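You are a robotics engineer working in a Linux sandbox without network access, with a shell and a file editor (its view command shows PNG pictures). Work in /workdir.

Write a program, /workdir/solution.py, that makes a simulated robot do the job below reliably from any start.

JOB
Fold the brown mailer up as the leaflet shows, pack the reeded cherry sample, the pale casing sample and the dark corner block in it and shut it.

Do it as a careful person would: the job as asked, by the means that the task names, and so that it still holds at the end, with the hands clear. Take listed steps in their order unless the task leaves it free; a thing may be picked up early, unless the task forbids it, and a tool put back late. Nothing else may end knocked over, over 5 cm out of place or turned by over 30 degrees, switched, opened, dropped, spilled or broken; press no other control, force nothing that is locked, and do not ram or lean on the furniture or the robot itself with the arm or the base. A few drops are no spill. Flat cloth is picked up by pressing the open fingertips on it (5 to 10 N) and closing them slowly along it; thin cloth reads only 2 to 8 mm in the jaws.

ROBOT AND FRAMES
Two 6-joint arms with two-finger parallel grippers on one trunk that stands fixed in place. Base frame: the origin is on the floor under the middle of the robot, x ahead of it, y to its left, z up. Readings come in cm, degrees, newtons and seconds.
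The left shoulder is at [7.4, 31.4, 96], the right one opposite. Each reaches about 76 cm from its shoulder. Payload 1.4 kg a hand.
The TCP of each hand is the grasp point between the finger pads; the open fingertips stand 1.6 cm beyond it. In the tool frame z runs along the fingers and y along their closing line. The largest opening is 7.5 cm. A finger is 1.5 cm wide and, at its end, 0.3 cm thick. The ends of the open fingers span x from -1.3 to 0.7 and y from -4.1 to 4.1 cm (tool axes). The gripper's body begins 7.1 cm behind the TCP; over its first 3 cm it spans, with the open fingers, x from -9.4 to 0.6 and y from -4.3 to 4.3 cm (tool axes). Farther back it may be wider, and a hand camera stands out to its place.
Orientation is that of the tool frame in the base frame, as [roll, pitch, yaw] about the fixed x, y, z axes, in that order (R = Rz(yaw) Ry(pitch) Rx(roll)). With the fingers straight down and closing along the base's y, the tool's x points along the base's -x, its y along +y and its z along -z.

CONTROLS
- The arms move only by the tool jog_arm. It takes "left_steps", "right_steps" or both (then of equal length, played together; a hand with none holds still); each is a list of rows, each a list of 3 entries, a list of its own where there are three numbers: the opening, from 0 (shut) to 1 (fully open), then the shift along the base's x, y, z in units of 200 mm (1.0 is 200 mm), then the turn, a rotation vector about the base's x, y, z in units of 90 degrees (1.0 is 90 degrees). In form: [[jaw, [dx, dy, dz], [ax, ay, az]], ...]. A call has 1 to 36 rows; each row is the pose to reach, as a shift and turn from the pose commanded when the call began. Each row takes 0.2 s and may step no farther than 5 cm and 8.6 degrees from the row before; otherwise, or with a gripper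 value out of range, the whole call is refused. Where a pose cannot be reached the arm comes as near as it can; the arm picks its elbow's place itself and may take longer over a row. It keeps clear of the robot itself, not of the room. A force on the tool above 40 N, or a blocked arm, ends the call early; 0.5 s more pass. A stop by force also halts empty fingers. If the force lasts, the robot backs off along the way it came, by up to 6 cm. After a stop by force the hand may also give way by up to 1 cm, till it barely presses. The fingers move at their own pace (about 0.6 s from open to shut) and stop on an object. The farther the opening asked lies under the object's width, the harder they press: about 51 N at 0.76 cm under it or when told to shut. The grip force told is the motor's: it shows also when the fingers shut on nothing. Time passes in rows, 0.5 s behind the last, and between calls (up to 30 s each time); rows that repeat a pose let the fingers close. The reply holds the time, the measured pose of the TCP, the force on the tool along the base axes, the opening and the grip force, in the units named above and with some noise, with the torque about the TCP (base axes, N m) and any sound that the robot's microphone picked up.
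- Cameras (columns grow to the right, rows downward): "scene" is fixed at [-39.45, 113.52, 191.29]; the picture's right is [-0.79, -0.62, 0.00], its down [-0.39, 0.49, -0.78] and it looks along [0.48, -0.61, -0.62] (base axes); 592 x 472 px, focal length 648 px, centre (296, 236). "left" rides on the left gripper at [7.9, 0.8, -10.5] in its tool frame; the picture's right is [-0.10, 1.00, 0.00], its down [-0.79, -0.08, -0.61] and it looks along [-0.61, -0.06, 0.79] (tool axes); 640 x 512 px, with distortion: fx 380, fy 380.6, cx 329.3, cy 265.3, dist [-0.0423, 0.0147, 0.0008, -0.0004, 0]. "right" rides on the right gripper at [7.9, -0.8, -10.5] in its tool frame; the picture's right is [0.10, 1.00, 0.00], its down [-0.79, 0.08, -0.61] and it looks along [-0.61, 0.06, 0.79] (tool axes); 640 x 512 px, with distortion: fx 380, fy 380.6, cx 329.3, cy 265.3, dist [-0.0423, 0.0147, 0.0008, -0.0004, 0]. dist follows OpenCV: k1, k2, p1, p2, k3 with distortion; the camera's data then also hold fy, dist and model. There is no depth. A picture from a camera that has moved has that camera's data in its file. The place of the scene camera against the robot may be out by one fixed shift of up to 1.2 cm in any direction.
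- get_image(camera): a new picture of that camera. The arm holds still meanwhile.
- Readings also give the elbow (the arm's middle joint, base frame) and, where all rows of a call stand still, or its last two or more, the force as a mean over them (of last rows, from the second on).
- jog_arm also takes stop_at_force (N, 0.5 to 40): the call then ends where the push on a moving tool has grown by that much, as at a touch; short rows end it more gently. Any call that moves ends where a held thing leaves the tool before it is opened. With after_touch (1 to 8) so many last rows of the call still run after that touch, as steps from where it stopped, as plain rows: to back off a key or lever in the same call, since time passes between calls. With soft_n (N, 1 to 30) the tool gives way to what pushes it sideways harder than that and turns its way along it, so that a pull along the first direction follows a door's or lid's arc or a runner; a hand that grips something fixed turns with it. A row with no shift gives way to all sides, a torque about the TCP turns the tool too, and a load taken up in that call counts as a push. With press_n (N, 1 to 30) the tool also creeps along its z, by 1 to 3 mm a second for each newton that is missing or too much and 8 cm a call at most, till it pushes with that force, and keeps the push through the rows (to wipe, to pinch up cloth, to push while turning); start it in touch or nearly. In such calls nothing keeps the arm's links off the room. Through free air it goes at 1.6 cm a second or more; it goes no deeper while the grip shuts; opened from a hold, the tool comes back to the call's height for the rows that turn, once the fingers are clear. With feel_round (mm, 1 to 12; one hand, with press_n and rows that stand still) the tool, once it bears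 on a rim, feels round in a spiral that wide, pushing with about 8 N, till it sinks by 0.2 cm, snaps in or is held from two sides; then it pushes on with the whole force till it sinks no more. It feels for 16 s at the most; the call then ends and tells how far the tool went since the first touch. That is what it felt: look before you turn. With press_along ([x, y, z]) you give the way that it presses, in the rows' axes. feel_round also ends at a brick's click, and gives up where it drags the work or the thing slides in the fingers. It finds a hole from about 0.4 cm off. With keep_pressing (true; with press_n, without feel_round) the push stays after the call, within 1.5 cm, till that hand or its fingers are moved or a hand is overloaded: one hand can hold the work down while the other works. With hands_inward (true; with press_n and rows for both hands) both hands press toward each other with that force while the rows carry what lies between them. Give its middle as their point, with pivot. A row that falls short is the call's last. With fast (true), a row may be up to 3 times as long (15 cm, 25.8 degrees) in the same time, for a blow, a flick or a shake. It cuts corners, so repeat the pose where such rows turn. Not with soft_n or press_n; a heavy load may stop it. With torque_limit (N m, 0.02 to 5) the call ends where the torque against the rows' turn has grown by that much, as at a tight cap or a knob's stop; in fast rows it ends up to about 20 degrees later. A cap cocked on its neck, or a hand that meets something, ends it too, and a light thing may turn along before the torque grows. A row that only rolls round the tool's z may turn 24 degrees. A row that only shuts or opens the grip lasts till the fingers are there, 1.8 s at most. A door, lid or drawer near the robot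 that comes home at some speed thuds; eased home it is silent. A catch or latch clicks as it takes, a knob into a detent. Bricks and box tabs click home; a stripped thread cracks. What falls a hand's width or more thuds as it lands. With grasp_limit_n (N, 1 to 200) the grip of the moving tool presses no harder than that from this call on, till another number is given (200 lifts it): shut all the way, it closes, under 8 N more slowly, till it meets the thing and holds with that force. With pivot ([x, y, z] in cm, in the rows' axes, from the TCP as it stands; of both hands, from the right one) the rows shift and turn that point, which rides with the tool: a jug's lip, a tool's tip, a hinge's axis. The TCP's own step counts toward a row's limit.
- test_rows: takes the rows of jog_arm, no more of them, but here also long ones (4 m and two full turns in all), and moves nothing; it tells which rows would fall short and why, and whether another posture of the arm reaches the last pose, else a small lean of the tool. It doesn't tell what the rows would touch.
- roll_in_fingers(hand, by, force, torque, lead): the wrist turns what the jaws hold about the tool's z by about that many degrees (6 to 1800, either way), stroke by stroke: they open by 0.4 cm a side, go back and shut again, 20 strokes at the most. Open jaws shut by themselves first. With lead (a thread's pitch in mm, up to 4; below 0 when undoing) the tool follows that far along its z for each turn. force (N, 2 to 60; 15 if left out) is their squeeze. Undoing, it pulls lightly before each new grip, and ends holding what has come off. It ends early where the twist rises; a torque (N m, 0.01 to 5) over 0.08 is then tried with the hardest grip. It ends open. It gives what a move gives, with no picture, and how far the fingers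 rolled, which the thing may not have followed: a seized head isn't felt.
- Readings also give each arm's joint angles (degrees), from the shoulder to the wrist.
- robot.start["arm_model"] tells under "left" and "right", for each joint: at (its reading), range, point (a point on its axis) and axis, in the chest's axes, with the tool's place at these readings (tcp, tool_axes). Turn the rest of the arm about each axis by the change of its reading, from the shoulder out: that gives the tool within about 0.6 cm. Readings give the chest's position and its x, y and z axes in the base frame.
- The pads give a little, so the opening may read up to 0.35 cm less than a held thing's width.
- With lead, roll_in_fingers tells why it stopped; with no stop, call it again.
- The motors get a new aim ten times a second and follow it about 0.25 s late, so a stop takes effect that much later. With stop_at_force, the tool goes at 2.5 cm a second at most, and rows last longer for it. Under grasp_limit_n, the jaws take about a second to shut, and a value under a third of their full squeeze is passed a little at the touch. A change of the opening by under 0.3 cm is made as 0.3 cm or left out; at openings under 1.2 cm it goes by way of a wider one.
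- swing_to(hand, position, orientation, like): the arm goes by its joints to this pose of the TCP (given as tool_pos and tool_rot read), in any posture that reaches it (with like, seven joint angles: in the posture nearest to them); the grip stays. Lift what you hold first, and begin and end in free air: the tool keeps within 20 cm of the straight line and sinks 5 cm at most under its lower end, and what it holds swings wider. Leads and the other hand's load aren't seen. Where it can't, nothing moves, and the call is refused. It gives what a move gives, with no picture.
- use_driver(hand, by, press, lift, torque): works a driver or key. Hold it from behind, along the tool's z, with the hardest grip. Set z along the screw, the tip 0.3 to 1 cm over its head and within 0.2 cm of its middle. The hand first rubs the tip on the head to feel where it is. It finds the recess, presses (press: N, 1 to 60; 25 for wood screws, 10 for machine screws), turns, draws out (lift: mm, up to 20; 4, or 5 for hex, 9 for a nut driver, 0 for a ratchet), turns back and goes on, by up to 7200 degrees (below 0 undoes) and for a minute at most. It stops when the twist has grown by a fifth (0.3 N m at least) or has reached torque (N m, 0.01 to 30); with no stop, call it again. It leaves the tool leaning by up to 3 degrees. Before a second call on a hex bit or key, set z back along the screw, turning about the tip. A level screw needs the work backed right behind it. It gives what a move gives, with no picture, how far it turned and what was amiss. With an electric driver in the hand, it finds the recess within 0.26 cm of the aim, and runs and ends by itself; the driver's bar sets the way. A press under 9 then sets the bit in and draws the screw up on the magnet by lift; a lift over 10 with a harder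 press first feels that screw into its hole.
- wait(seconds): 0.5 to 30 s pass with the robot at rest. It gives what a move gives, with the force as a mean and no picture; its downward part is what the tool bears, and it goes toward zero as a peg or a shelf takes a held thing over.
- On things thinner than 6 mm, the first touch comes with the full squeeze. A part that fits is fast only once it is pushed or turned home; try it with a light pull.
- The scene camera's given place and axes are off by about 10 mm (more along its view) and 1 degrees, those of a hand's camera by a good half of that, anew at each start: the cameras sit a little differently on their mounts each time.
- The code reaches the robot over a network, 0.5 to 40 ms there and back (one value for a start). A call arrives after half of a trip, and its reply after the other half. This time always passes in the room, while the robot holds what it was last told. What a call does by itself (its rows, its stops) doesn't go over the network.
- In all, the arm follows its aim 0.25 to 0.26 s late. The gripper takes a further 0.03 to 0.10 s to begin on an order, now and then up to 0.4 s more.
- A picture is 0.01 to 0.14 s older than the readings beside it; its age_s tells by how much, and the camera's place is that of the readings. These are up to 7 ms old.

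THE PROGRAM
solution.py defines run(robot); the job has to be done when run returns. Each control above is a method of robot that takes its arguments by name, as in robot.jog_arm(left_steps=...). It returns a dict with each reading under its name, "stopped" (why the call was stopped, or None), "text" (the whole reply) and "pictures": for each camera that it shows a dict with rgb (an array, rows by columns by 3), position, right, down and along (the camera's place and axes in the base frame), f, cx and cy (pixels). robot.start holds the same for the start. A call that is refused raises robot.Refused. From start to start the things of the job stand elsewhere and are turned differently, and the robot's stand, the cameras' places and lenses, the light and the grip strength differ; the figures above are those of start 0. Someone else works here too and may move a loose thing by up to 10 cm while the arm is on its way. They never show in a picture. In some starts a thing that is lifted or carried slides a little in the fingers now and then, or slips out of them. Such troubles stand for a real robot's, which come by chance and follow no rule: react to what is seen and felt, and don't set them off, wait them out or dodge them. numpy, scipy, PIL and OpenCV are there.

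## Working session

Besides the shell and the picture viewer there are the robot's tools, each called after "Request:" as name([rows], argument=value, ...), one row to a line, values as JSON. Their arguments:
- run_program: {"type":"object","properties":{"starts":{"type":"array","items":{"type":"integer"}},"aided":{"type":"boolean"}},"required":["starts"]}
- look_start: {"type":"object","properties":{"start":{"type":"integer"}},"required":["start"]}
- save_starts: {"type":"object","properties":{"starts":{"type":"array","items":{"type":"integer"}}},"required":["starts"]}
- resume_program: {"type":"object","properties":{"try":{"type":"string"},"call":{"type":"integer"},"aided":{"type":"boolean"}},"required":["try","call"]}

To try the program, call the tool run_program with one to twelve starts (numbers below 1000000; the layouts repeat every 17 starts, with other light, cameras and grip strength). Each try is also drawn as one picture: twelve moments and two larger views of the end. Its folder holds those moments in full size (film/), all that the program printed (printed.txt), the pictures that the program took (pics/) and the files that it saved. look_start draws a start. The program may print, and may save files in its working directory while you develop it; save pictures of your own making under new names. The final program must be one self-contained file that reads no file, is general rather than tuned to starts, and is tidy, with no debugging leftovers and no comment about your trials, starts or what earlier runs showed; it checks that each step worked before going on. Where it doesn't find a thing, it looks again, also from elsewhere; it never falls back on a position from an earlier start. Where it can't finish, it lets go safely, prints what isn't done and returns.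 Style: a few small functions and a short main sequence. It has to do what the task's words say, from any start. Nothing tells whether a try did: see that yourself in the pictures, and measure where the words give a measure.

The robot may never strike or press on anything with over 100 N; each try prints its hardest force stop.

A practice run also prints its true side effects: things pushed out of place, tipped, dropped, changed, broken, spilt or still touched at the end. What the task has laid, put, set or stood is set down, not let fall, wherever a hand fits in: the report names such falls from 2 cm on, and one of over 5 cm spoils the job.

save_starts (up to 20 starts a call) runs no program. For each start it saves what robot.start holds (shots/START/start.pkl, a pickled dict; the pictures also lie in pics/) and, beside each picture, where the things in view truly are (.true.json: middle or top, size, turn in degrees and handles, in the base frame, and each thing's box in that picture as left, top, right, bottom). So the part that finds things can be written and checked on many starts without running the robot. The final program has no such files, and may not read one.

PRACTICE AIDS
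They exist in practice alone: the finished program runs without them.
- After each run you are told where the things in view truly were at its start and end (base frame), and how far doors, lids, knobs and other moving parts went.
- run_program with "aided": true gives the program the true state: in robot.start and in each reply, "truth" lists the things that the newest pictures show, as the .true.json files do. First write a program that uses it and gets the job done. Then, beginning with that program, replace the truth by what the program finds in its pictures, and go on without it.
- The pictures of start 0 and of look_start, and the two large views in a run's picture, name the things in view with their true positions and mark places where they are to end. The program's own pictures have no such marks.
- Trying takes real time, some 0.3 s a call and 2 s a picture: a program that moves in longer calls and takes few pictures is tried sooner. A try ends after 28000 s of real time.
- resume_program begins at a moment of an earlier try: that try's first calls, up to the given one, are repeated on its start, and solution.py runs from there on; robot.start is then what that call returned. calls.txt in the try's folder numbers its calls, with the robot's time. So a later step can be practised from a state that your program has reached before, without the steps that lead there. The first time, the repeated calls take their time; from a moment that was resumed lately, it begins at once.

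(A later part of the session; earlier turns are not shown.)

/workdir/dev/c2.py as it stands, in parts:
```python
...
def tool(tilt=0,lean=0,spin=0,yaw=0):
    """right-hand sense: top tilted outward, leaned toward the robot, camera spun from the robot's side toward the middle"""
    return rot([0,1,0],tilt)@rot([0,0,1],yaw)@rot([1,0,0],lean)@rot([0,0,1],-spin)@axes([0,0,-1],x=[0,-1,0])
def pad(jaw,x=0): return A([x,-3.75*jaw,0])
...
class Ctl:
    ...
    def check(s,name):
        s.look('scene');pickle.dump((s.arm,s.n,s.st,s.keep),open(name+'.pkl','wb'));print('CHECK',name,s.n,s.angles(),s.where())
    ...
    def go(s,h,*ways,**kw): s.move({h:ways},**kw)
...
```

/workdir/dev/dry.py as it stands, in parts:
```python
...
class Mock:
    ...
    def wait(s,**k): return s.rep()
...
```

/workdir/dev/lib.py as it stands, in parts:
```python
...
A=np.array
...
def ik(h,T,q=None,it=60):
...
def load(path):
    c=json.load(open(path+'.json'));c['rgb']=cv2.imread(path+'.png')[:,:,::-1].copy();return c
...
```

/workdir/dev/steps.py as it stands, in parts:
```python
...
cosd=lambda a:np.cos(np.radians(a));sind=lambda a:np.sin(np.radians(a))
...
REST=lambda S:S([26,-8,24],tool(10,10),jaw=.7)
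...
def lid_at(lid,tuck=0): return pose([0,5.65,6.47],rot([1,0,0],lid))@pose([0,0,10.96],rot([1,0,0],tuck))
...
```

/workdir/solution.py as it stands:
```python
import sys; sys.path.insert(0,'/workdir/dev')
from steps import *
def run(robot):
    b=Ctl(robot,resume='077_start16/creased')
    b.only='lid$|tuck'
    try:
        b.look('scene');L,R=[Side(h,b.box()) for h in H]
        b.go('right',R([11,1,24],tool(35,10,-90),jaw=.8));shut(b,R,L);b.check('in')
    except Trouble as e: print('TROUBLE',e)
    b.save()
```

```bash
cd /workdir; cat dev/c2.py; cat dev/lib.py
```

```text
from lib import *
from collections import namedtuple
import re
TIP=pose([0,0,1.6]);W=A([.2,.75,.45,.35,.35,.35]);KP=A([80,80,80,10,10,10.])
Way=namedtuple('Way','T point push jaw')
SIGN={'left':1,'right':-1};OTHER={'left':'right','right':'left'}
LOW=A([-140,-80,25,-84,6,-114.]);HIGH=A([165,112,168,84,174,114.])
class Trouble(Exception): pass
def tool(tilt=0,lean=0,spin=0,yaw=0):
    """right-hand sense: top tilted outward, leaned toward the robot, camera spun from the robot's side toward the middle"""
    return rot([0,1,0],tilt)@rot([0,0,1],yaw)@rot([1,0,0],lean)@rot([0,0,1],-spin)@axes([0,0,-1],x=[0,-1,0])
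def pad(jaw,x=0): return A([x,-3.75*jaw,0])
class Side:
    def __init__(s,h,box):
        s.h=h;k=round((np.degrees(np.arctan2(box[1,0],box[0,0]))+90)/90);R=box[:3,:3]@rot([0,0,1],-90*k)
        s.m=np.diag([1,-SIGN[h],1,1.]);s.M=pose(box[:3,3],R@np.diag([-SIGN[h],1,1]))
    def __call__(s,p,R,push=(0,0,0),jaw=0,point=(0,0,0)):
        return Way(s.M@pose(p,R)@s.m,s.m[:3,:3]@point,s.M[:3,:3]@push,jaw)
    def of(s,T,point=(0,0,0)): return app(inv(s.M)@T@s.m,point)
class Arm:
    def __init__(s,h,cal):
        s.h=h;s.cal=cal;s.bias=np.zeros(6);s.way=np.zeros(6);s.q=None;s.push=np.zeros(3);s.point=np.zeros(3)
    def tip(s,q=None): return pose(s.cal[12:])@fk(s.h,(s.q if q is None else q)+s.cal[:6])@TIP
    def solve(s,T,q=None,point=(0,0,0)):
        if q is None: q=A([-SIGN[s.h]*np.degrees(np.arctan2(T[1,3]-30*SIGN[s.h],T[0,3]-6)),40,90,45,90,0])
        for i in range(40):
            C,P,X,_=fk(s.h,q+s.cal[:6],True);C=pose(s.cal[12:])@C@TIP@pose(point)
            e=np.r_[T[:3,3]-C[:3,3],5*np.radians(rvec(T[:3,:3]@C[:3,:3].T))]
            J=np.vstack([np.cross(X,C[:3,3]-s.cal[12:]-P).T,5*X.T]);free=np.ones(6)
            for k in range(3):
                F=J*free;d=np.degrees(np.linalg.solve(F.T@F+.3*np.eye(6),F.T@e));stuck=(q<=LOW)&(d<0)|(q>=HIGH)&(d>0)
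                if not stuck.any(): break
                free[stuck]=0
            q=np.clip(q+d*min(1,15/max(1e-9,np.abs(d).max())),LOW,HIGH)
            if np.abs(d).max()<.02: break
        return q,np.linalg.norm(e)
    def row(s,q,d):
        s.way=np.where(np.abs(d)>.04,np.sign(d),s.way);T,P,X,_=fk(s.h,q,True)
        give=np.degrees(np.cross(X,app(T@TIP,s.point)-P)@s.push/100/KP)
        return fk(s.h,np.clip(q+s.bias+s.way*W+give,LO,HI)),s.jaw
    def plan(s,ways,step,turn):
        rows=[];qp=s.q
        for w in ways:
            a=s.tip(s.goal)@pose(w.point);f,j=s.push,s.jaw;s.point=w.point
            n=int(max(1,np.ceil(np.linalg.norm(w.T[:3,3]-a[:3,3])/step),np.ceil(np.linalg.norm(rvec(w.T[:3,:3]@a[:3,:3].T))/turn),np.ceil(np.linalg.norm(w.push-f)/3)))
            for t in np.arange(1,n+1)/n:
                q,e=s.solve(blend(a,w.T,t),s.goal,w.point)
                if (e>.15 or q[3]>76 or q[2]<35) and t==1: print('  near',s.h,round(e,2),q.round())
                if e>1.5: raise Trouble(f'{s.h} out of reach {q} {w.T[:3,3]}')
                s.push=f+(w.push-f)*t;s.jaw=j+(w.jaw-j)*t;rows.append(s.row(q,q-qp));s.goal=qp=q
        return rows
    def give(s,f):
        T,P,X,_=fk(s.h,s.q,True);J=np.cross(X,app(T@TIP,s.point)-P).T;return J@(J.T@f/100/KP)
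    def miss(s): return s.tip()[:3,3]-s.tip(s.goal)[:3,3]
class Ctl:
    def __init__(s,robot,start=None,resume=None):
        s.r=robot;s.truth={};s.st={};s.n=0;s.log=[]
        if resume:
            s.arm,s.n,s.st,s.keep=pickle.load(open('/workdir/runs/'+resume+'.pkl','rb'));s.n-=1;s.take(robot.start);return
        cal=pickle.load(open('/workdir/dev/cal.pkl','rb'));s.keep={}
        s.arm={h:Arm(h,cal.get((start,h),np.zeros(15))) for h in H};s.take(robot.start);s.n=0
        for h,a in s.arm.items(): a.sent=a.meas;a.goal=a.q.copy();a.jaw=min(1,s.st[h+'_opening']/7.5)
    def check(s,name):
        s.look('scene');pickle.dump((s.arm,s.n,s.st,s.keep),open(name+'.pkl','wb'));print('CHECK',name,s.n,s.angles(),s.where())
    def take(s,r):
        s.n+=1;s.last=r
        for line in r.get('text','').split('\n'):
            if re.search('click|thud|crack|heard|sound|snap',line): print('  SOUND',s.n,line[:120])
        for k,v in r.items():
            if k not in('pictures','truth','text'): s.st[k]=v
        for h,a in s.arm.items():
            if h+'_tool_pos' in r:
                a.meas=pose(r[h+'_tool_pos'],Ro.from_euler('xyz',r[h+'_tool_rot'],degrees=True).as_matrix())
                a.q=ik(h,a.meas,np.delete(A(r[h+'_joint angles']),2))[0]
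        s.fresh={t['name'].replace('brown mailer ',''):t for t in r.get('truth',[])};s.truth.update(s.fresh)
        s.log.append(dict(n=s.n,q={h:a.q for h,a in s.arm.items()},truth=r.get('truth'),st=dict(s.st),cmd={h:(getattr(a,'sent',None),a.way.copy(),a.push.copy()) for h,a in s.arm.items() if h+'_tool_pos' in r}))
        return r
    def save(s): pickle.dump(s.log,open('log.pkl','wb'))
    def look(s,c): return s.take(s.r.get_image(camera=c))['pictures'][c]
    def sync(s,h):
        a=s.arm[h];a.sent=a.meas;a.goal=a.q.copy();a.bias*=0;a.push=np.zeros(3)
    def press(s,h,f,n=15,along=(0,0,-1),**kw):
        r=s.take(s.r.jog_arm(**{h+'_steps':[[s.arm[h].jaw,[0,0,0],[0,0,0]]]*n},press_n=f,press_along=list(along),**kw));s.sync(h);return r
    def wait(s,t): s.take(s.r.wait(seconds=t))
    def send(s,rows,**kw):
        n=max(map(len,rows.values()));rows={h:r+[r[-1]]*(n-len(r)) for h,r in rows.items()}
        out={h:[] for h in rows};prev={h:s.arm[h].sent for h in rows}
        for i in range(n):
            m=max(int(np.ceil(max(1e-3,np.linalg.norm(r[i][0][:3,3]-prev[h][:3,3])/4.8,np.linalg.norm(rvec(r[i][0][:3,:3]@prev[h][:3,:3].T))/8.3))) for h,r in rows.items())
            for h,r in rows.items(): out[h]+=[(blend(prev[h],r[i][0],(k+1)/m),r[i][1]) for k in range(m)];prev[h]=r[i][0]
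        while out[h]:
            a={}
            for h,p in out.items():
                c=s.arm[h].sent;p=p[:36];s.arm[h].sent=p[-1][0]
                a[h+'_steps']=[[float(np.clip(j,0,1)),((T[:3,3]-c[:3,3])/20).tolist(),(rvec(T[:3,:3]@c[:3,:3].T)/90).tolist()] for T,j in p]
            r=s.take(s.r.jog_arm(**a,**kw));bad=r['stopped'] or [(k,r[k]) for k in r if 'out of reach' in k or 'short' in k]
            if bad and 'held thing left' in str(bad):
                k=int(re.search(r'row (\d+)',bad).group(1));print('  left tool',s.n,k)
                for h in out: s.arm[h].sent=s.arm[h].meas
                return s.send({h:p[k-1:] for h,p in out.items()},**kw)
            if bad: raise Trouble(f'call {s.n}: {bad}')
            out={h:p[36:] for h,p in out.items()}
    def see(s,S,tag,cams=('right','left','scene')):
        x={}
        for c in cams: s.look(c);x.update(s.fresh)
        s.fresh=x;s.show(S,tag)
    def move(s,paths,step=2.5,turn=7,tol=None,tries=4,**kw):
        s.send({h:s.arm[h].plan(w,step,turn) for h,w in paths.items()},**kw)
        if tol: s.settle(list(paths),tol,tries)
    def go(s,h,*ways,**kw): s.move({h:ways},**kw)
    def settle(s,hs,tol,tries=4):
        for i in range(tries):
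            rows={}
            for h in hs:
                a=s.arm[h];e=a.goal-a.q
                if np.linalg.norm(a.miss())>tol:
                    e=np.where(np.abs(e)>A([.04,.04,.06,.1,.12,.3]),e,0);d=e*np.where(np.sign(e)==a.way,.6,.1);rows[h]=[]
                    for k in range(2): a.bias=np.clip(a.bias+d/2,-8,8);rows[h].append(a.row(a.goal,e))
            if not rows: return
            s.send(rows)
    def box(s):
        t=s.truth['brown mailer'];return pose([*t['centre'][:2],74],rot([0,0,1],t['yaw']))
    def now(s,k): return s.truth[k]['now']
    def bw(s):
        if 'back wall' in s.fresh: return s.now('back wall')
        for k in('left back ear','right back ear'):
            if k in s.fresh: a=A(s.fresh[k]['axis']);return 90-np.degrees(np.arctan(a[0]/a[2]))
    def where(s): t=s.truth['brown mailer'];return f"box{t['centre']} y{t['yaw']:.0f} t{t['tilt']}"+('' if 'brown mailer' in s.fresh else ' STALE')
    def angles(s): return ' '.join(f"{''.join(w[0] for w in k.split())}={t['now']:.0f}" for k,t in sorted(s.fresh.items()) if 'now' in t and abs(t['now'])>1.5 and re.search(s.only,k))
    only=''
    def show(s,S,tag=''):
        a=s.arm[S.h];R=S.M[:3,:3].T;np.set_printoptions(precision=1)
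        print(f'#{s.n}',tag,S.h[0],np.round(S.of(a.tip()@pose(a.point)),1),'e',np.round(R@a.miss(),1),'F',np.round(R@s.st[S.h+'_force']).astype(int),s.angles(),s.where())
def yaw_of(T): return np.degrees(np.arctan2(T[1,0],T[0,0]))
def wrap(a): return (a+180)%360-180
import numpy as np, cv2, pickle, json
from scipy.spatial.transform import Rotation as Ro
np.set_printoptions(precision=2,suppress=True,linewidth=200)
A=np.array
def unit(v): v=np.asarray(v,float); return v/np.linalg.norm(v)
def rot(axis,deg): return Ro.from_rotvec(unit(axis)*np.radians(deg)).as_matrix()
def pose(p=(0,0,0),R=np.eye(3)):
    T=np.eye(4);T[:3,:3]=R;T[:3,3]=p;return T
inv=np.linalg.inv
def app(T,p): return np.asarray(p,float)@T[:3,:3].T+T[:3,3]
def rvec(R): return np.degrees(Ro.from_matrix(R).as_rotvec())
def axes(z,x=None,y=None):
    z=unit(z)
    if x is not None:
        y=unit(np.cross(z,x))
    else:
        y=A(y,float);y=unit(y-z*(y@z))
    return np.column_stack([np.cross(y,z),y,z])
DOWN=axes([0,0,-1],y=[0,1,0])
def blend(a,b,s):
    return pose(a[:3,3]+(b[:3,3]-a[:3,3])*s,Ro.from_rotvec(np.radians(rvec(b[:3,:3]@a[:3,:3].T))*s).as_matrix()@a[:3,:3])
# kinematics (base frame) at q=[0,0,90,0,90,0]
Q0=A([0,0,90,0,90,0.])
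LO=A([-148,-88,2,-88,2,-118.]);HI=A([173,118,175,88,178,118.])
def chain(h):
    s=1 if h=='left' else -1
    P=A([[6,30*s,91.91],[8,30*s,96],[8,30*s,122.4],[32.5,30*s,128.4],[39.9,30*s,132.35],[43.43,30*s,128.4]])
    X=A([[0,0,-s],[0,1,0],[0,1,0],[0,1,0],[0,0,s],[-s,0,0]],float)
    return P,X,pose([56.53,30*s,124.0],A([[0,0,1],[0,1,0],[-1,0,0.]]))
def rodr(a,t):
    K=A([[0,-a[2],a[1]],[a[2],0,-a[0]],[-a[1],a[0],0]]);return np.eye(3)+np.sin(t)*K+(1-np.cos(t))*K@K
def fk(h,q,full=False):
    P,X,T0=chain(h);T=np.eye(4);Ps=[];Xs=[];Ts=[]
    for p,a,v in zip(P,X,np.radians(q-Q0)):
        Ps.append(app(T,p));Xs.append(T[:3,:3]@a);r=rodr(a,v);T=T@pose(p-r@p,r);Ts.append(T)
    return (T@T0,A(Ps),A(Xs),Ts) if full else T@T0
def ik(h,T,q=None,it=60):
    s=1 if h=='left' else -1
    if q is None:
        az=np.degrees(np.arctan2(T[1,3]-30*s,T[0,3]-6));q=A([-s*az,40,90,45,90,0.])
    q=A(q,float)
    for i in range(it):
        C,P,X,_=fk(h,q,True);e=np.r_[T[:3,3]-C[:3,3],20*np.radians(rvec(T[:3,:3]@C[:3,:3].T))]
        if np.abs(e).max()<.01: break
        J=np.vstack([np.cross(X,C[:3,3]-P).T,20*X.T]);d=np.degrees(J.T@np.linalg.solve(J@J.T+.5*np.eye(6),e))
        q=np.clip(q+d*min(1,25/np.abs(d).max()),LO,HI)
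    return q,np.linalg.norm(e)
H=('left','right')
class Bot:
    def __init__(s,robot):
        s.r=robot;s.meas={};s.cmd={};s.jaw={};s.st={};s.log=[];s.n=0;s.truth={}
        s.take(robot.start)
        for h in H:
            if h in s.meas: s.cmd[h]=s.meas[h].copy();s.jaw[h]=min(1,s.st[h+'_opening']/7.5)
    def take(s,r):
        s.last=r
        for k,v in r.items():
            if k not in('pictures','truth','text'): s.st[k]=v
        for h in H:
            if h+'_tool_pos' in r: s.meas[h]=pose(r[h+'_tool_pos'],Ro.from_euler('xyz',r[h+'_tool_rot'],degrees=True).as_matrix())
        for t in r.get('truth',[]): s.truth[t['name'].replace('brown mailer ','')]=t
        s.log.append(dict(n=s.n,st=dict(s.st),meas=dict(s.meas),cmd=dict(s.cmd),truth=r.get('truth')));s.n+=1
        return r
    def save(s): pickle.dump(s.log,open('log.pkl','wb'))
    def q(s,h): return np.delete(A(s.st[h+'_joint angles']),2)
    def look(s,c):
        r=s.take(s.r.get_image(camera=c));return r['pictures'][c]
    def play(s,paths,**kw):
        n=max(len(p) for p in paths.values())
        paths={h:list(p)+[p[-1]]*(n-len(p)) for h,p in paths.items()}
        for i in range(0,n,36):
            a={}
            for h,p in paths.items():
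                c=s.cmd[h]
                a[h+'_steps']=[[float(j),((T[:3,3]-c[:3,3])/20).tolist(),(rvec(T[:3,:3]@c[:3,:3].T)/90).tolist()] for T,j in p[i:i+36]]
                s.cmd[h],s.jaw[h]=p[i:i+36][-1]
            r=s.take(s.r.jog_arm(**a,**kw))
            if r['stopped']:
                print('STOP',s.n-1,r['stopped'])
                for h in paths: s.cmd[h]=s.meas[h].copy()
                return r
        return r
    def rows(s,h,Ts,jaw=None,step=3,turn=8,hold=0):
        out=[];a=s.cmd[h];j=s.jaw[h] if jaw is None else jaw
        for b in Ts:
            n=int(max(1,np.ceil(np.linalg.norm(b[:3,3]-a[:3,3])/step),np.ceil(np.linalg.norm(rvec(b[:3,:3]@a[:3,:3].T))/turn)))
            out+=[(blend(a,b,(k+1)/n),j) for k in range(n)];a=b
        return out+[out[-1]]*hold
    def go(s,h,*Ts,jaw=None,step=3,turn=8,hold=0,**kw):
        return s.play({h:s.rows(h,Ts,jaw,step,turn,hold)},**kw)
    def both(s,L,R,jl=None,jr=None,step=3,turn=8,hold=0,**kw):
        return s.play({'left':s.rows('left',L,jl,step,turn,hold),'right':s.rows('right',R,jr,step,turn,hold)},**kw)
    def grip(s,h,j,**kw): return s.play({h:[(s.cmd[h],j)]*2},**kw)
    def show(s,h,tag=''):
        d=s.meas[h][:3,3]-s.cmd[h][:3,3]
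        print(f'#{s.n-1}',tag,h,'pos',s.meas[h][:3,3],'err',d,rvec(s.meas[h][:3,:3]@s.cmd[h][:3,:3].T),'F',s.st[h+'_force'],'open',s.st[h+'_opening'])
    def box(s):
        t=s.truth['brown mailer'];return pose([*t['centre'][:2],74],rot([0,0,1],t['yaw']))
    def angles(s): return {k:t['now'] for k,t in s.truth.items() if 'now' in t and abs(t['now'])>.5}
def cam_pose(c): return pose(c['position'],np.column_stack([c['right'],c['down'],c['along']]))
def project(c,P,T=None):
    T=cam_pose(c) if T is None else T
    p=app(inv(T),P);x=p[...,0]/p[...,2];y=p[...,1]/p[...,2]
    k1,k2,p1,p2,k3=c.get('dist',[0]*5);r=x*x+y*y;g=1+r*(k1+r*(k2+r*k3))
    return np.stack([c['f']*(x*g+2*p1*x*y+p2*(r+2*x*x))+c['cx'],c.get('fy',c['f'])*(y*g+p1*(r+2*y*y)+2*p2*x*y)+c['cy']],-1)
def load(path):
    c=json.load(open(path+'.json'));c['rgb']=cv2.imread(path+'.png')[:,:,::-1].copy();return c
CAM={'left':pose([7.93,.79,-10.43],axes([-.609,-.061,.791],y=[-.79,-.08,-.61])),'right':pose([7.9,-.79,-10.58],axes([-.609,.059,.791],y=[-.79,.08,-.61]))}
```

```bash
cd /workdir; cat runs/082_start16/printed.txt | cut -c1-200; cat dev/tail.py; cat dev/mont.py; for r in 078 079 080 081; do echo == $r; cut -c1-170 runs/${r}_start16/printed.txt; done
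```

```text
  near right 0.15 [ 32.  53.  25.  77.  67. -55.]
#474 tuck 5.98 r [ 0.1  1.1 16.1] e [ 0.1 -0.1  0.2] F [-1  2  4] l=4 tf=104 box[43.5, 0.3, 74.1] y-87 t0
#480 30 4.52 r [-0.2 -1.5 13.3] e [-0.2  1.1  0.6] F [ 2 -2  3] l=17 tf=118 box[43.5, 0.3, 74.1] y-87 t0
#485 50 5.24 r [-0.6 -2.5 10.6] e [-0.6  1.8  1.2] F [0 3 7] l=24 tf=121 box[43.5, 0.3, 74.1] y-87 t0
#490 58 5.44 r [-0.7 -3.4  9.3] e [-0.7  1.2  1.3] F [2 0 7] l=28 tf=118 box[42.8, 0.5, 74.1] y-88 t0
#495 66 5.44 r [-0.7 -3.8  7.9] e [-0.7  1.   1.2] F [-1  2  8] l=37 tf=119 box[42.8, 0.5, 74.1] y-88 t0
TROUBLE call 496: stopped in row 3 (right hand): the arm was blocked (hand on something outside); the commanded pose is now the measured one
import pickle,sys,glob
sys.path.insert(0,'/workdir/dev')
from c2 import *
r=sorted(glob.glob('/workdir/runs/%03d_*'%int(sys.argv[1])))[0];h=sys.argv[2];lo,hi=int(sys.argv[3]),int(sys.argv[4])
for e in pickle.load(open(r+'/log.pkl','rb')):
    if lo<=e['n']<=hi:
        t={x['name'].replace('brown mailer ',''):x for x in (e['truth'] or [])};b=t.get('brown mailer')
        print(e['n'],e['st'][h+'_tool_pos'],e['q'][h].round(),e['st'][h+'_force'],e['st'][h+'_opening'],b and (b['centre'],b['yaw'],b['tilt']),{k:t[k]['now'] for k in sys.argv[5:] if k in t})
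import sys,cv2,numpy as np,glob,os
# usage: mont.py run cols scale names...
rn=sys.argv[1].split(':');run=sorted(glob.glob('/workdir/runs/%03d_%s'%(int(rn[0]),'start'+rn[1] if len(rn)>1 else '*')))[0];cols=int(sys.argv[2]);sc=float(sys.argv[3])
fs=[]
for a in sys.argv[4:]:
    if a=='all': fs+=sorted(glob.glob(run+'/pics/*.png'))[3:]
    elif a.startswith('f'): fs+=sorted(glob.glob(run+'/film/%02d_*.png'%int(a[1:])))
    elif '-' in a:
        lo,hi=map(int,a.split('-'));fs+=[f for f in sorted(glob.glob(run+'/pics/*.png')) if lo<=int(os.path.basename(f).split('_')[0])<=hi]
    elif a.isdigit(): fs+=sorted(glob.glob(run+'/pics/%03d_*.png'%int(a)))
    else: fs+=sorted(glob.glob(run+'/'+a))
T=[]
for f in fs:
    im=cv2.imread(f);k=min(640/im.shape[1],512/im.shape[0],1);im=cv2.resize(im,None,fx=k,fy=k,interpolation=cv2.INTER_AREA) if k<1 else im
    c=np.zeros((512,640,3),np.uint8);c[:im.shape[0],:im.shape[1]]=im
    c=cv2.resize(c,None,fx=sc,fy=sc,interpolation=cv2.INTER_AREA if sc<1 else cv2.INTER_CUBIC)
    cv2.putText(c,os.path.basename(f)[:-4],(4,16),0,.55,(0,255,255),2);T.append(c)
while len(T)%cols: T.append(T[0]*0)
cv2.imwrite('/workdir/tmp/m.png',np.vstack([np.hstack(T[i:i+cols]) for i in range(0,len(T),cols)]))
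print(len(fs))
== 078
#476 (30, 73) r [-0.9 -3.6 15.3] e [ 0.1  0.  -0.1] F [1 0 2] llw=96 rlw=96 tf=58 box[43.5, 0.3, 74.1] y-87 t0
#481 (49, 98) r [-0.8 -4.8 10.7] e [0.2 0.1 0.1] F [ 0  0 -3] llw=96 rlw=96 tf=57 box[43.5, 0.3, 74.1] y-87 t0
#486 (52, 113) r [-0.9 -4.   9.7] e [0.1 0.3 0.1] F [ 1 -1  2] llw=96 rlw=96 tf=57 box[43.5, 0.3, 74.1] y-87 t0
#491 (60, 113) r [-0.9 -4.4  8.2] e [0.1 0.2 0. ] F [ 0 -1  2] llw=96 rlw=96 tf=57 box[43.5, 0.3, 74.1] y-87 t0
#495 (69, 110) r [-1.1 -4.8  6.7] e [-0.1  0.1  0.1] F [0 0 3] llw=96 rlw=96 box[43.5, 0.3, 74.1] y-87 t0
#498 free r [-0.1 -7.1 14. ] e [-0.1 -0.1 -0. ] F [-1 -1 -3] llw=96 rlw=96 tf=57 box[43.5, 0.3, 74.1] y-87 t0
CHECK in 499 llw=96 rlw=96 tf=57 box[43.5, 0.3, 74.1] y-87 t0
#505 shut r [ 0.9 -4.3  5.4] e [ 0.9 -1.  -1.4] F [ 1 -1 -1] llw=96 rlw=96 box[43.5, 0.3, 74.1] y-87 t0
#509 held r [ 1.1 -4.7  4.7] e [ 1.1 -1.4 -1.8] F [0 0 5] llw=96 box[43.5, 0.3, 74.2] y-87 t0
#514 end r [26.1 -8.1 23.8] e [ 0.1 -0.1 -0.2] F [-1 -3 -1] llw=96 rlw=96 tf=57 box[43.4, 0.3, 74.1] y-87 t0
CHECK shut 515 llw=96 rlw=96 tf=57 box[43.4, 0.3, 74.1] y-87 t0
== 079
#477 lid r [ 14.1 -10.1  21.7] e [ 0.1 -0.1 -0.3] F [ 0 -2 -1] tf=57 box[38.2, -0.6, 74.1] y-66 t0
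#477  l [3.2 1.6 9.6] e [ 0.2 -0.6 -0.5] F [ 0  1 -2] tf=57 box[38.2, -0.6, 74.1] y-66 t0
#485 tuck r [ 1.1 -4.  10.2] e [0.1 0.1 0. ] F [ 0  0 -1] tf=57 box[38.2, -0.6, 74.1] y-66 t0
#485  l [3.2 1.6 9.7] e [ 0.2 -0.5 -0.4] F [ 0  1 -2] tf=57 box[38.2, -0.6, 74.1] y-66 t0
#493 in r [ 0.9 -4.8  7.1] e [-0.1  0.   0.1] F [0 0 2] tf=57 box[38.2, -0.6, 74.1] y-66 t0
#493  l [3.1 1.3 8.6] e [ 0.1  0.1 -0.1] F [ 1  0 -2] tf=57 box[38.2, -0.6, 74.1] y-66 t0
#500 down r [  8.  -11.9  16.1] e [-0.   0.1  0.1] F [-2  2  0] tf=57 box[38.2, -0.6, 74.1] y-66 t0
#500  l [3.5 0.3 5.8] e [ 0.5 -0.3 -1. ] F [ 0 -1  0] tf=57 box[38.2, -0.6, 74.1] y-66 t0
#505 free r [  8.  -11.9  16.1] e [0.  0.1 0.1] F [-2  1 -1] tf=57 box[38.2, -0.6, 74.1] y-66 t0
#505  l [25.9 -8.1 24.1] e [-0.1 -0.1  0.1] F [-1  1 -1] tf=57 box[38.2, -0.6, 74.1] y-66 t0
CHECK in 506 tf=57 box[38.2, -0.6, 74.1] y-66 t0
== 080
#445 pinch r [ 3.6 -1.1 12.3] e [ 0.1 -0.1 -0.2] F [ 1 -1  6] l=47 box[43.2, 0.2, 74.1] y-89 t0
#445  l [20.   4.  17.9] e [-0.  -0.  -0.1] F [-1 -5 -1] l=47 box[43.2, 0.2, 74.1] y-89 t0
#452 lid r [11.2 -7.1 17.3] e [-0.1  0.   0.1] F [-2  1  0] l=25 box[39.9, -1.4, 74.1] y-100 t0
#452  l [1.  2.8 9.5] e [ 0.   0.3 -0.2] F [-1  3  0] l=25 box[39.9, -1.4, 74.1] y-100 t0
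#459 60 r [ 0.1 -6.3 12.4] e [ 0.1 -0.1 -0.2] F [ 0  0 -2] l=20 box[39.9, -1.4, 74.1] y-100 t0
#459  l [1.  2.8 9.5] e [ 0.   0.3 -0.2] F [0 3 1] l=20 box[39.9, -1.4, 74.1] y-100 t0
#465 113 r [-0.1 -3.7 10.6] e [-0.1  0.3  0.4] F [0 1 0] l=20 box[39.9, -1.4, 74.1] y-100 t0
#465  l [1.  2.7 9.5] e [ 0.   0.2 -0.2] F [-1  3 -1] l=20 box[39.9, -1.4, 74.1] y-100 t0
#474 in r [-0.1 -4.8  7. ] e [-0.1  0.1  0.1] F [0 0 2] l=26 box[38.7, -1.3, 74.1] y-96 t0
#474  l [1.1 1.5 8.2] e [ 0.1 -0.1 -0.3] F [ 0  2 -1] l=26 box[38.7, -1.3, 74.1] y-96 t0
#481 down r [  8.1 -11.8  16. ] e [0.1 0.2 0. ] F [-3  0 -1] l=25 box[37.2, -1.3, 74.1] y-93 t0
#481  l [1.5 0.5 6.1] e [ 0.5 -0.6 -0.5] F [3 0 4] l=25 box[37.2, -1.3, 74.1] y-93 t0
#486 free r [  8.1 -11.8  16. ] e [0.1 0.2 0. ] F [-2  1  1] l=25 box[37.2, -1.3, 74.1] y-93 t0
#486  l [25.8 -7.8 24.4] e [-0.2  0.2  0.4] F [-2 -1 -2] l=25 box[37.2, -1.3, 74.1] y-93 t0
CHECK in 487 l=25 box[37.2, -1.3, 74.1] y-93 t0
== 081
#448 pinch r [ 3.5 -2.5 10.2] e [ 0.  -0.1 -0.2] F [1 1 5] l=63 box[43.4, 0.3, 74.1] y-89 t0
#448  l [1.  1.9 8.4] e [-0.   0.6 -0.4] F [0 3 6] l=63 box[43.4, 0.3, 74.1] y-89 t0
#452 open r [ 3.5 -2.2 10.5] e [-0.   0.1 -0.1] F [ 0 -1 -1] l=68 box[43.3, 0.3, 74.1] y-89 t0
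#452  l [1.2 1.6 8.1] e [ 0.2  0.4 -0.7] F [0 2 4] l=68 box[43.3, 0.3, 74.1] y-89 t0
  near right 1.13 [ 36. -21. 168. -29.  79. -72.]
#456 left r [ 16.  -10.2  19.6] e [ 0.  -0.2 -0.4] F [-1 -3 -2] l=68 box[43.3, 0.2, 74.1] y-89 t0
#456  l [1.2 1.6 8.1] e [ 0.2  0.4 -0.7] F [1 2 4] l=68 box[43.3, 0.2, 74.1] y-89 t0
#463 down r [ 16.  -10.1  19.7] e [ 0.  -0.1 -0.3] F [ 0 -3 -2] l=88 box[43.0, 0.2, 74.1] y-89 t0
#463  l [1.3 0.7 6.2] e [ 0.3  0.  -0.7] F [ 3 -1  7] l=88 box[43.0, 0.2, 74.1] y-89 t0
#467 up r [ 16.  -10.1  19.7] e [-0.  -0.1 -0.3] F [ 0 -2 -2] l=55 box[43.0, 0.2, 74.1] y-89 t0
#467  l [ 1.   4.4 12.3] e [ 0.  -0.  -0.1] F [ 0 -6  0] l=55 box[43.0, 0.2, 74.1] y-89 t0
CHECK lid 470 l=54 box[43.0, 0.2, 74.1] y-89 t0
#475 30 r [ 0.  -7.2 14. ] e [ 0.  -0.  -0.1] F [1 0 3] l=60 box[43.0, 0.2, 74.1] y-89 t0
#478 60 r [ 0.1 -7.1 11.8] e [ 0.1 -0.  -0.1] F [ 1 -1  2] l=68 box[43.0, 0.2, 74.1] y-89 t0
#483 90 r [-0.1 -5.6 10.1] e [-0.1  0.3  0.1] F [-1  2  2] l=73 box[43.0, 0.2, 74.1] y-89 t0
#488 113 r [-0.3 -3.9  9.3] e [-0.3  0.4  0.2] F [ 1 -1  2] l=74 box[43.1, 0.3, 74.1] y-89 t0
#493 52 r [-0.1 -4.1  9.2] e [-0.1  0.3  0.1] F [-2  3  0] l=75 box[43.1, 0.2, 74.1] y-89 t0
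#497 60 r [-0.2 -4.5  7.8] e [-0.2  0.1  0.1] F [-1  2  3] l=83 box[43.1, 0.2, 74.1] y-89 t0
#502 67 r [-0.1 -4.6  6.8] e [-0.1  0.2  0.3] F [ 2 -2  7] l=88 box[43.1, 0.2, 74.1] y-89 t0
#505 open r [-0.2 -0.5  8.8] e [-0.2 -0.7  0. ] F [ 3 -3  7] l=88 box[42.1, 0.3, 76.0] y-89 t19
#510 down r [-0.2 -0.7  7.4] e [-0.2 -0.3  0.8] F [ 3 -1 28] l=88 box[42.2, 0.3, 75.7] y-89 t16
#514 free r [25.9 -8.  23.8] e [-0.1  0.  -0.2] F [ 0 -5 -3] l=55 box[42.2, 0.3, 74.1] y-89 t0
CHECK in 515 l=55 box[42.2, 0.3, 74.1] y-89 t0
```

View /workdir/tmp/m.png

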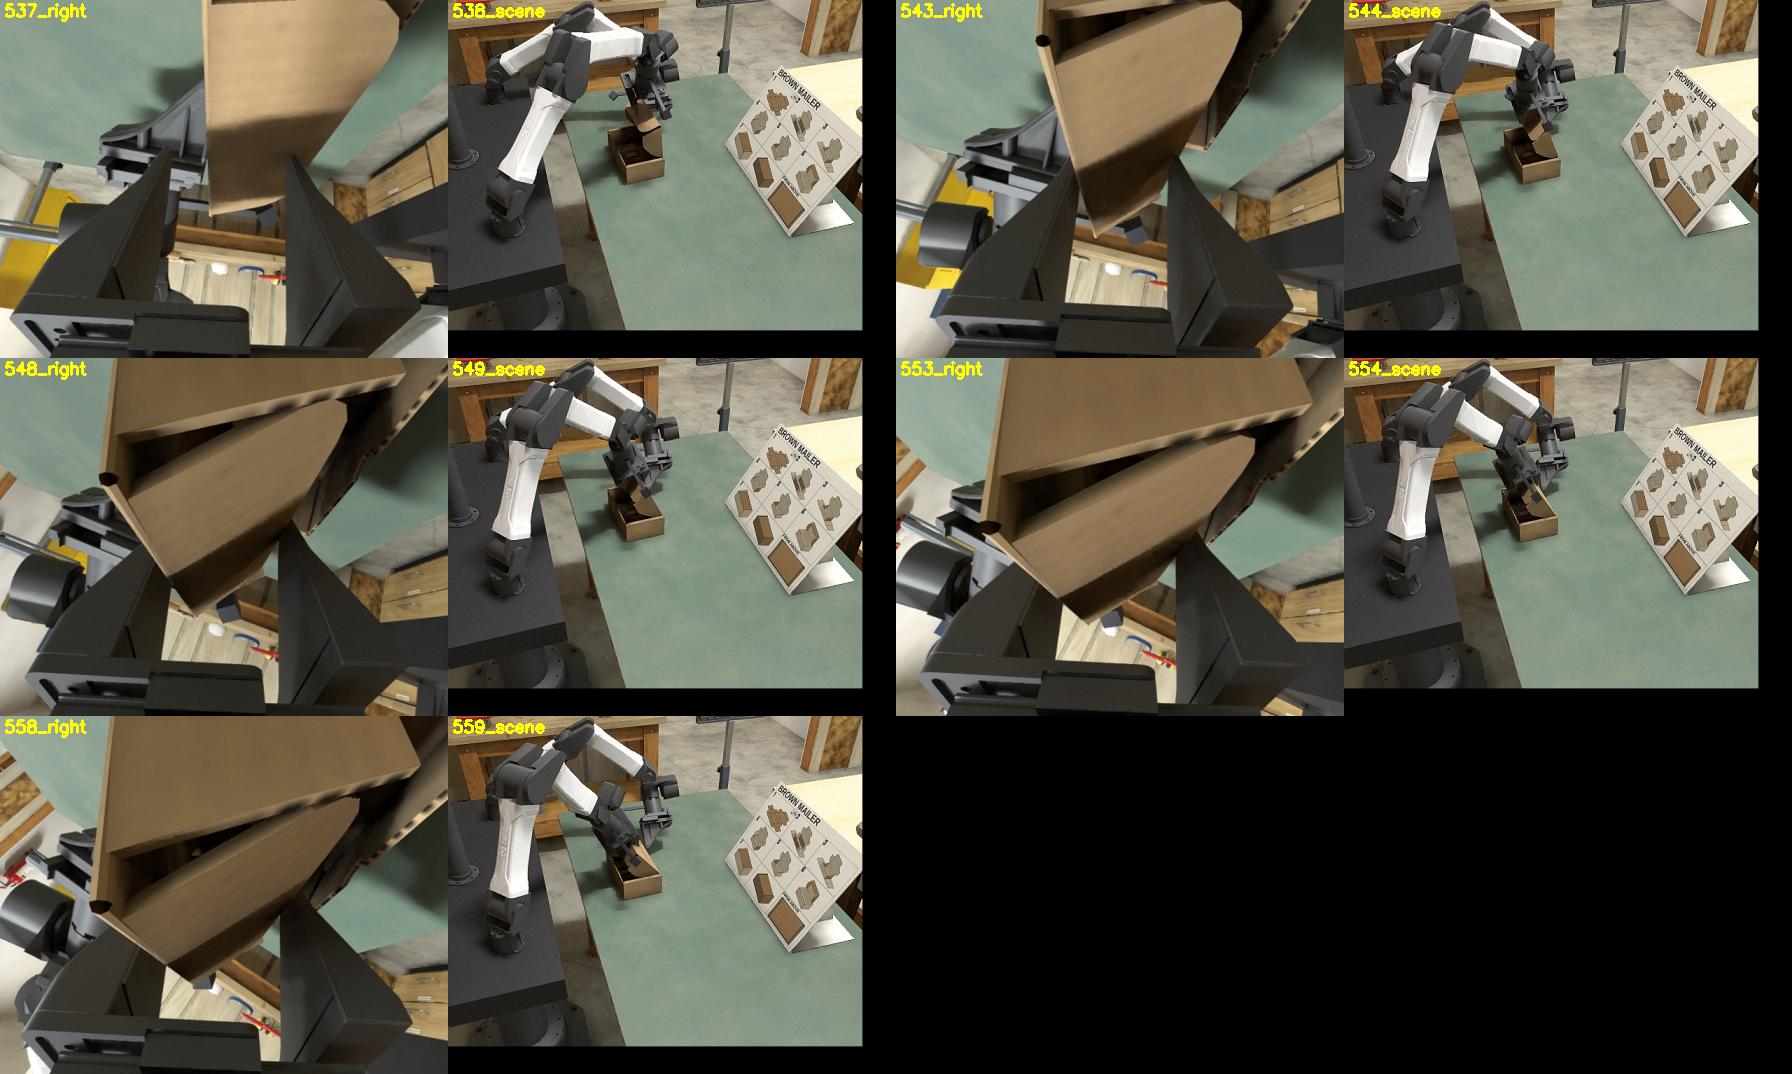

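```bash
cd /workdir; cat > tmp/jl.py <<'E'
import pickle,sys,glob
sys.path.insert(0,'/workdir/dev')
from c2 import *
r=sorted(glob.glob('/workdir/runs/%03d_*'%int(sys.argv[1])))[0];h=sys.argv[2];lo,hi=int(sys.argv[3]),int(sys.argv[4])
np.set_printoptions(precision=1)
for e in pickle.load(open(r+'/log.pkl','rb')):
    if lo<=e['n']<=hi and h in e['cmd'] and e['cmd'][h][0] is not None:
        q=e['q'][h];qc=ik(h,e['cmd'][h][0],q)[0]
        print(e['n'],q.round(),'cmd-q',qc-q,A(e['st'][h+'_force']).round(),A(e['st'][h+'_moment']),e['st'][h+'_opening'],e['st'][h+'_grip_force'])
E
python tmp/jl.py 82 right 470 497
```

```text
470 [ 20.  14.  88.  51.  62. -60.] cmd-q [-0.4  1.  -1.1  0.8 -0.5  0.3] [-6. -1. -3.] [-0.1 -0.1  0. ] 5.98 0.0
471 [ 33.  45.  45.  67.  67. -54.] cmd-q [ 0.1 -0.5 -0.2 -0.3  0.3  0.4] [7. 5. 3.] [0.  0.1 0.1] 5.98 0.0
472 [ 34.  39.  66.  51.  68. -53.] cmd-q [ 0.   1.7  0.5 -1.   1.1 -0.2] [2. 1. 4.] [-0.   0.2 -0. ] 5.98 0.2
475 [ 34.  38.  69.  50.  68. -53.] cmd-q [ 0.1 -0.7  1.5 -1.4  1.2  0.1] [5. 2. 5.] [-0.   0.2  0. ] 4.22 0.4
476 [ 37.  28.  89.  32.  71. -51.] cmd-q [ 0.4  0.2  1.6 -0.1  0.3  0.5] [4. 2. 3.] [-0.   0.1  0. ] 4.49 0.3
477 [ 37.  28.  90.  31.  71. -50.] cmd-q [ 0.5  1.7  1.2  1.8 -0.3  0.5] [ 2. -0.  5.] [-0.1  0.1  0.1] 4.52 0.6
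478 [ 37.  28.  90.  31.  71. -50.] cmd-q [ 0.6  2.   1.   3.2 -0.7  0.5] [-2. -2.  3.] [ 0.  -0.1 -0.1] 4.52 2.0
481 [ 39.  25. 102.  17.  75. -50.] cmd-q [ 0.7  0.6  1.9  2.5 -0.6  1. ] [5. 2. 4.] [-0.  0.  0.] 5.24 3.4
482 [ 40.  25. 103.  16.  76. -50.] cmd-q [ 0.6  2.   2.   3.9 -2.   1.3] [ 1. -2.  6.] [ 0.  -0.1  0. ] 5.24 3.6
483 [ 40.  25. 103.  16.  76. -50.] cmd-q [ 0.6  2.5  1.9  6.2 -2.8  1.7] [ 3. -0.  7.] [-0.1 -0.2 -0.1] 5.24 5.0
486 [ 42.  22. 112.   5.  79. -50.] cmd-q [ 0.6  1.3  1.6  5.2 -1.5  1. ] [4. 2. 5.] [-0. -0. -0.] 5.41 3.0
487 [ 42.  22. 112.   5.  79. -50.] cmd-q [ 0.6  2.6  1.2  5.6 -2.2  1.7] [-1. -4.  5.] [ 0.  -0.2  0. ] 5.41 4.1
488 [ 42.  22. 112.   6.  79. -50.] cmd-q [ 0.5  2.9  2.2  6.9 -2.7  1.9] [ 0. -2.  7.] [-0.  -0.3 -0.1] 5.44 5.2
491 [ 45.  21. 121.  -8.  85. -51.] cmd-q [ 0.6  1.6  2.   6.2 -1.7  1.2] [4. 1. 5.] [ 0.  -0.1  0.1] 5.41 4.9
492 [ 45.  21. 121.  -9.  85. -50.] cmd-q [ 0.5  3.1  1.9  7.6 -2.4  1.9] [2. 0. 8.] [-0.  -0.2  0. ] 5.44 5.7
493 [ 45.  21. 121.  -8.  85. -51.] cmd-q [ 0.2  3.5  1.8  9.1 -2.6  2.2] [2. 1. 8.] [-0.  -0.3 -0.1] 5.44 5.9
496 [ 44.  22. 117.  -3.  83. -50.] cmd-q [ 0.5  4.2  2.8 14.8 -6.   4.6] [2. 0. 1.] [-0.1 -0.1 -0. ] 7.51 0.2
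```

```bash
cd /workdir; cat dev/dry.py
cat >> dev/steps.py <<'E'
def shut(b,S,O,X=2,tilt=42):
    h=S.h;b.arm[h].bias*=0;R=lambda lean:rot([1,0,0],lean)@tool(tilt,0,-90)
    def near(lid,tuck,gap=None,off=.2,r=3.6,f=0):
        T=lid_at(lid,tuck);p=app(T,[X,off,r]);lean=np.interp(lid,[0,68],[-6,44])
        gap=gap or (.2-app(inv(lid_at(lid)),p)[1])/cosd(lid-lean)
        return S(p,R(lean),lid_at(lid)[:3,:3]@[0,-f,-(tuck-57)/20],gap/7.5,-pad(gap/7.5,-.5))
    def far(lid,r,lean,gap,f=0,off=.2): return S(app(lid_at(lid),[X,off,r-10.96]),R(lean),[0,0,-f],gap/7.5,pad(gap/7.5,.5))
    def see(t): b.see(S,f"{t} {b.st[h+'_opening']} {b.st[h+'_grip_force']}",('right','scene'))
    b.go(h,near(0,57,6,4),near(0,57,6,1.2),tol=.3)
    b.go(h,*[near(t/20-3,t,6) for t in(60,75,90,102,108)],step=.6,tol=.25);see('tuck')
    b.go(h,*[near(3,108)]*3)
    for ls in((10,20),(30,40),(52,),(60,),(68,)): b.go(h,*[near(l,110,f=1+l/40) for l in ls],step=.5,turn=3,tol=.2);see(ls[-1])
    b.check('entry')
    b.go(h,far(70,8.5,15,4.5,3),far(72,8.5,15,6,3),step=.4,turn=3,tol=.3);see('open')
    b.go(h,far(80,8.5,15,6,6),far(90,8.5,15,6,10),step=.4,tol=.2,tries=2);see('down')
    b.wait(8);b.arm[h].bias*=0;b.go(h,far(88,8.5,15,6,3),far(80,8.5,15,6),far(80,8.5,15,6,off=6),REST(S));see('free')
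E
python dev/dry.py 077_start16/creased 2>&1 | cut -c1-150 | tail -30
```

```text
"""dry run of solution.py against a mock that just follows commands (checks reach only). usage: dry.py run/name"""
import sys,os; sys.path.insert(0,'/workdir/dev'); sys.path.insert(0,'/workdir'); os.chdir('/workdir/tmp')
from c2 import *
import glob
ck=sys.argv[1];arm,n,st,keep=pickle.load(open('/workdir/runs/'+ck+'.pkl','rb'))
L=pickle.load(open('/workdir/runs/'+ck.split('/')[0]+'/log.pkl','rb'));tr={}
for e in L:
    if e['n']<=n:
        for t in e['truth'] or []: tr[t['name']]=t
class Mock:
    def __init__(s): s.T={h:arm[h].sent for h in H};s.q={h:arm[h].q for h in H};s.start=s.rep()
    def rep(s):
        r=dict(st,text='',stopped=None,truth=list(tr.values()),pictures={c:None for c in('left','right','scene')})
        for h in H:
            s.q[h]=ik(h,s.T[h],s.q[h])[0];r[h+'_tool_pos']=s.T[h][:3,3];r[h+'_tool_rot']=Ro.from_matrix(s.T[h][:3,:3]).as_euler('xyz',True);r[h+'_joint angles']=np.insert(s.q[h],2,0)
        return r
    def jog_arm(s,**k):
        for h in H:
            if h+'_steps' in k:
                c=s.T[h]
                for j,d,w in k[h+'_steps']:
                    s.T[h]=pose(c[:3,3]+A(d)*20,Ro.from_rotvec(np.radians(A(w)*90)).as_matrix()@c[:3,:3]);s.q[h]=ik(h,s.T[h],s.q[h])[0]
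        return s.rep()
    def wait(s,**k): return s.rep()
    get_image=wait
Ctl.show=lambda *a:None;Ctl.check=lambda *a:None;Ctl.dry=True
import solution;solution.run(Mock());print('dry done')
  near right 0.19 [ 24.  56.  25.  79.  50. -57.]
dry done
```

```bash
cd /workdir; python - <<'E'
s=open('dev/steps.py').read()
s=s.replace("lean=np.interp(lid,[0,68],[-6,44])","lean=np.interp(lid,[0,68],[-6,44])+(110-tuck)/3")
s=s.replace("b.go(h,near(0,57,6,4),near(0,57,6,1.2),tol=.3)\n    b.go(h,*[near(t/20-3,t,6) for t in(60,75,90,102,108)]","b.go(h,near(0,57,6,3),near(0,57,6,1.2),tol=.3)\n    b.go(h,*[near(t/20-3,t,6) for t in(60,75,90,102,108)]")
open('dev/steps.py','w').write(s)
E
python dev/dry.py 077_start16/creased 2>&1 | cut -c1-150 | tail -30
```

```text
dry done
```

Request:
resume_program(try="077_start16", call=468, aided=true)

```text
start 16: the program ran to its end; ended at 728 s after 58 calls; force stops 0; side effects: sample box back is still touched; picture: runs/083_start16/film.png
truly, at the start (base frame, cm): brown mailer middle [41.6, -4.5, 74.1], turned -86.0 degrees; reeded cherry sample middle [33.2, 26.8, 74.9], turned 104.0 degrees; brown mailer inside top [42.0, -4.5, 74.3], turned -86.0 degrees; pale casing sample middle [57.8, 17.8, 74.9], turned -105.0 degrees; dark corner block middle [48.6, -40.5, 74.9], turned -137.0 degrees; brown mailer right front ear middle [33.8, -17.1, 74.1], turned to -0.0 degrees (shut 90.0, open 0.0); brown mailer right outer wall middle [42.5, -17.5, 74.1], turned to -0.0 degrees (shut 90.0, open 0.0); brown mailer right wall top middle [42.8, -20.9, 74.1], turned to 0.0 degrees (shut 90.0, open 0.0); brown mailer right inner wall middle [43.1, -24.4, 74.1], turned to 0.0 degrees (shut 90.0, open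 0.0); brown mailer front wall middle [32.8, -5.2, 74.1], turned to 0.0 degrees (shut 90.0, open 0.0); brown mailer right back ear middle [51.1, -15.8, 74.1], turned to 0.0 degrees (shut 90.0, open 0.0); brown mailer left front ear middle [32.0, 6.8, 74.1], turned to -0.0 degrees (shut 90.0, open 0.0); brown mailer left inner wall middle [40.1, 15.4, 74.1], turned to 0.0 degrees (shut 90.0, open 0.0); brown mailer left wall top middle [40.3, 11.9, 74.1], turned to 0.0 degrees (shut 90.0, open 0.0); brown mailer left outer wall middle [40.6, 8.5, 74.1], turned to -0.0 degrees (shut 90.0, open 0.0); brown mailer back wall middle [50.4, -3.8, 74.1], turned to -0.0 degrees (shut 90.0, open 0.0)
truly, at the end (base frame, cm): brown mailer middle [43.7, 0.4, 74.1], turned -85.0 degrees; reeded cherry sample middle [43.4, 0.5, 75.2], turned 96.0 degrees; brown mailer inside top [44.1, 0.4, 74.3], turned -85.0 degrees; dark corner block middle [44.3, -5.3, 75.2], turned -80.0 degrees; brown mailer left wall top middle [42.8, 9.9, 80.5], turned to 82.9 degrees (shut 90.0, open 0.0); brown mailer left lid wing middle [42.7, 8.8, 78.9], turned to 96.2 degrees (shut 90.0, open 0.0); brown mailer left inner wall middle [42.9, 9.5, 77.4], turned to 96.4 degrees (shut 90.0, open 0.0); brown mailer left outer wall middle [42.8, 10.2, 77.3], turned to 89.6 degrees (shut 90.0, open 0.0); brown mailer back wall middle [49.3, 0.9, 77.3], turned to 90.7 degrees (shut 90.0, open 0.0); brown mailer lid middle [43.8, 0.4, 81.2], turned to 81.9 degrees (shut 90.0, open 0.0); brown mailer tuck flap middle [38.4, -0.1, 79.0], turned to 96.6 degrees (shut 90.0, open 0.0); brown mailer front wall middle [38.0, -0.1, 77.3], turned to 89.6 degrees (shut 90.0, open 0.0); brown mailer right lid wing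 middle [44.2, -7.9, 78.9], turned to 100.3 degrees (shut 90.0, open 0.0); brown mailer right back ear middle [47.6, -8.8, 77.1], turned to 89.5 degrees (shut 90.0, open 0.0); brown mailer right inner wall middle [44.5, -8.7, 77.4], turned to 94.6 degrees (shut 90.0, open 0.0); brown mailer right wall top middle [44.5, -9.1, 80.5], turned to 84.7 degrees (shut 90.0, open 0.0)
truly, parts that move: brown mailer right front ear turns from 90 (shut) to 0 (open) degrees: -0 at the start, -0 to 89.5 on the way, 89.5 at the end; brown mailer right outer wall turns from 90 (shut) to 0 (open) degrees: -0 at the start, -0 to -0 on the way, -0 at the end; brown mailer right wall top turns from 90 (shut) to 0 (open) degrees: 0 at the start, 0 to 84.7 on the way, 84.7 at the end; brown mailer right inner wall turns from 90 (shut) to 0 (open) degrees: 0 at the start, 0 to 94.7 on the way, 94.6 at the end; brown mailer front wall turns from 90 (shut) to 0 (open) degrees: 0 at the start, 0 to 89.6 on the way, 89.6 at the end; brown mailer right back ear turns from 90 (shut) to 0 (open) degrees: 0 at the start, 0 to 89.5 on the way, 89.5 at the end; brown mailer left front ear turns from 90 (shut) to 0 (open) degrees: -0 at the start, -0 to 89.5 on the way, 89.5 at the end; brown mailer left inner wall turns from 90 (shut) to 0 (open) degrees: 0 at the start, 0 to 96.6 on the way, 96.4 at the end
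#479 tuck 5.98 1.2 r [ 1.9  1.4 16.6] e [-0.1 -0.3  0.2] F [ 1 -1  6] l=13 tf=88 box[43.5, 0.3, 74.1] y-87 t0
#487 20 3.74 1.9 r [ 2.2 -1.2 14.3] e [ 0.2 -0.2 -0.3] F [-1  0  0] l=19 tf=112 box[43.3, 0.1, 74.1] y-88 t0
#492 40 3.74 1.2 r [ 2.1 -3.4 11.8] e [ 0.1 -0.  -0. ] F [ 1 -5  4] l=36 tf=114 box[43.3, 0.0, 74.1] y-88 t0
#496 52 3.77 3.6 r [ 2.1 -4.3  9.7] e [ 0.1 -0.  -0.1] F [-1  1  3] l=50 tf=114 box[43.4, 0.0, 74.1] y-88 t0
#503 60 3.81 1.7 r [ 2.4 -4.9  7.9] e [ 0.3 -0.2 -0.5] F [ 1 -3 -1] l=63 tf=107 box[43.5, 0.1, 74.1] y-87 t0
#510 68 3.81 1.7 r [ 2.2 -4.8  6.9] e [ 0.2  0.  -0.1] F [ 1 -2  0] l=69 tf=104 box[43.9, 0.4, 74.1] y-84 t0
CHECK entry 511 l=69 tf=104 box[43.9, 0.4, 74.1] y-84 t0
#516 open 6.05 0.7 r [ 1.9 -2.2  9.4] e [-0.1  0.2  0.1] F [ 0 -1  2] l=68 tf=104 box[43.7, 0.4, 74.1] y-85 t0
#521 down 6.05 1.5 r [ 1.7 -2.6  7.1] e [-0.3  0.2  0.4] F [ 4 -3 13] l=82 tf=96 box[43.7, 0.4, 74.1] y-85 t0
#525 free 5.44 0.0 r [25.9 -8.  23.8] e [-0.1  0.  -0.2] F [ 0 -4 -3] l=82 tf=97 box[43.7, 0.4, 74.1] y-85 t0
CHECK in 526 l=82 tf=97 box[43.7, 0.4, 74.1] y-85 t0
```

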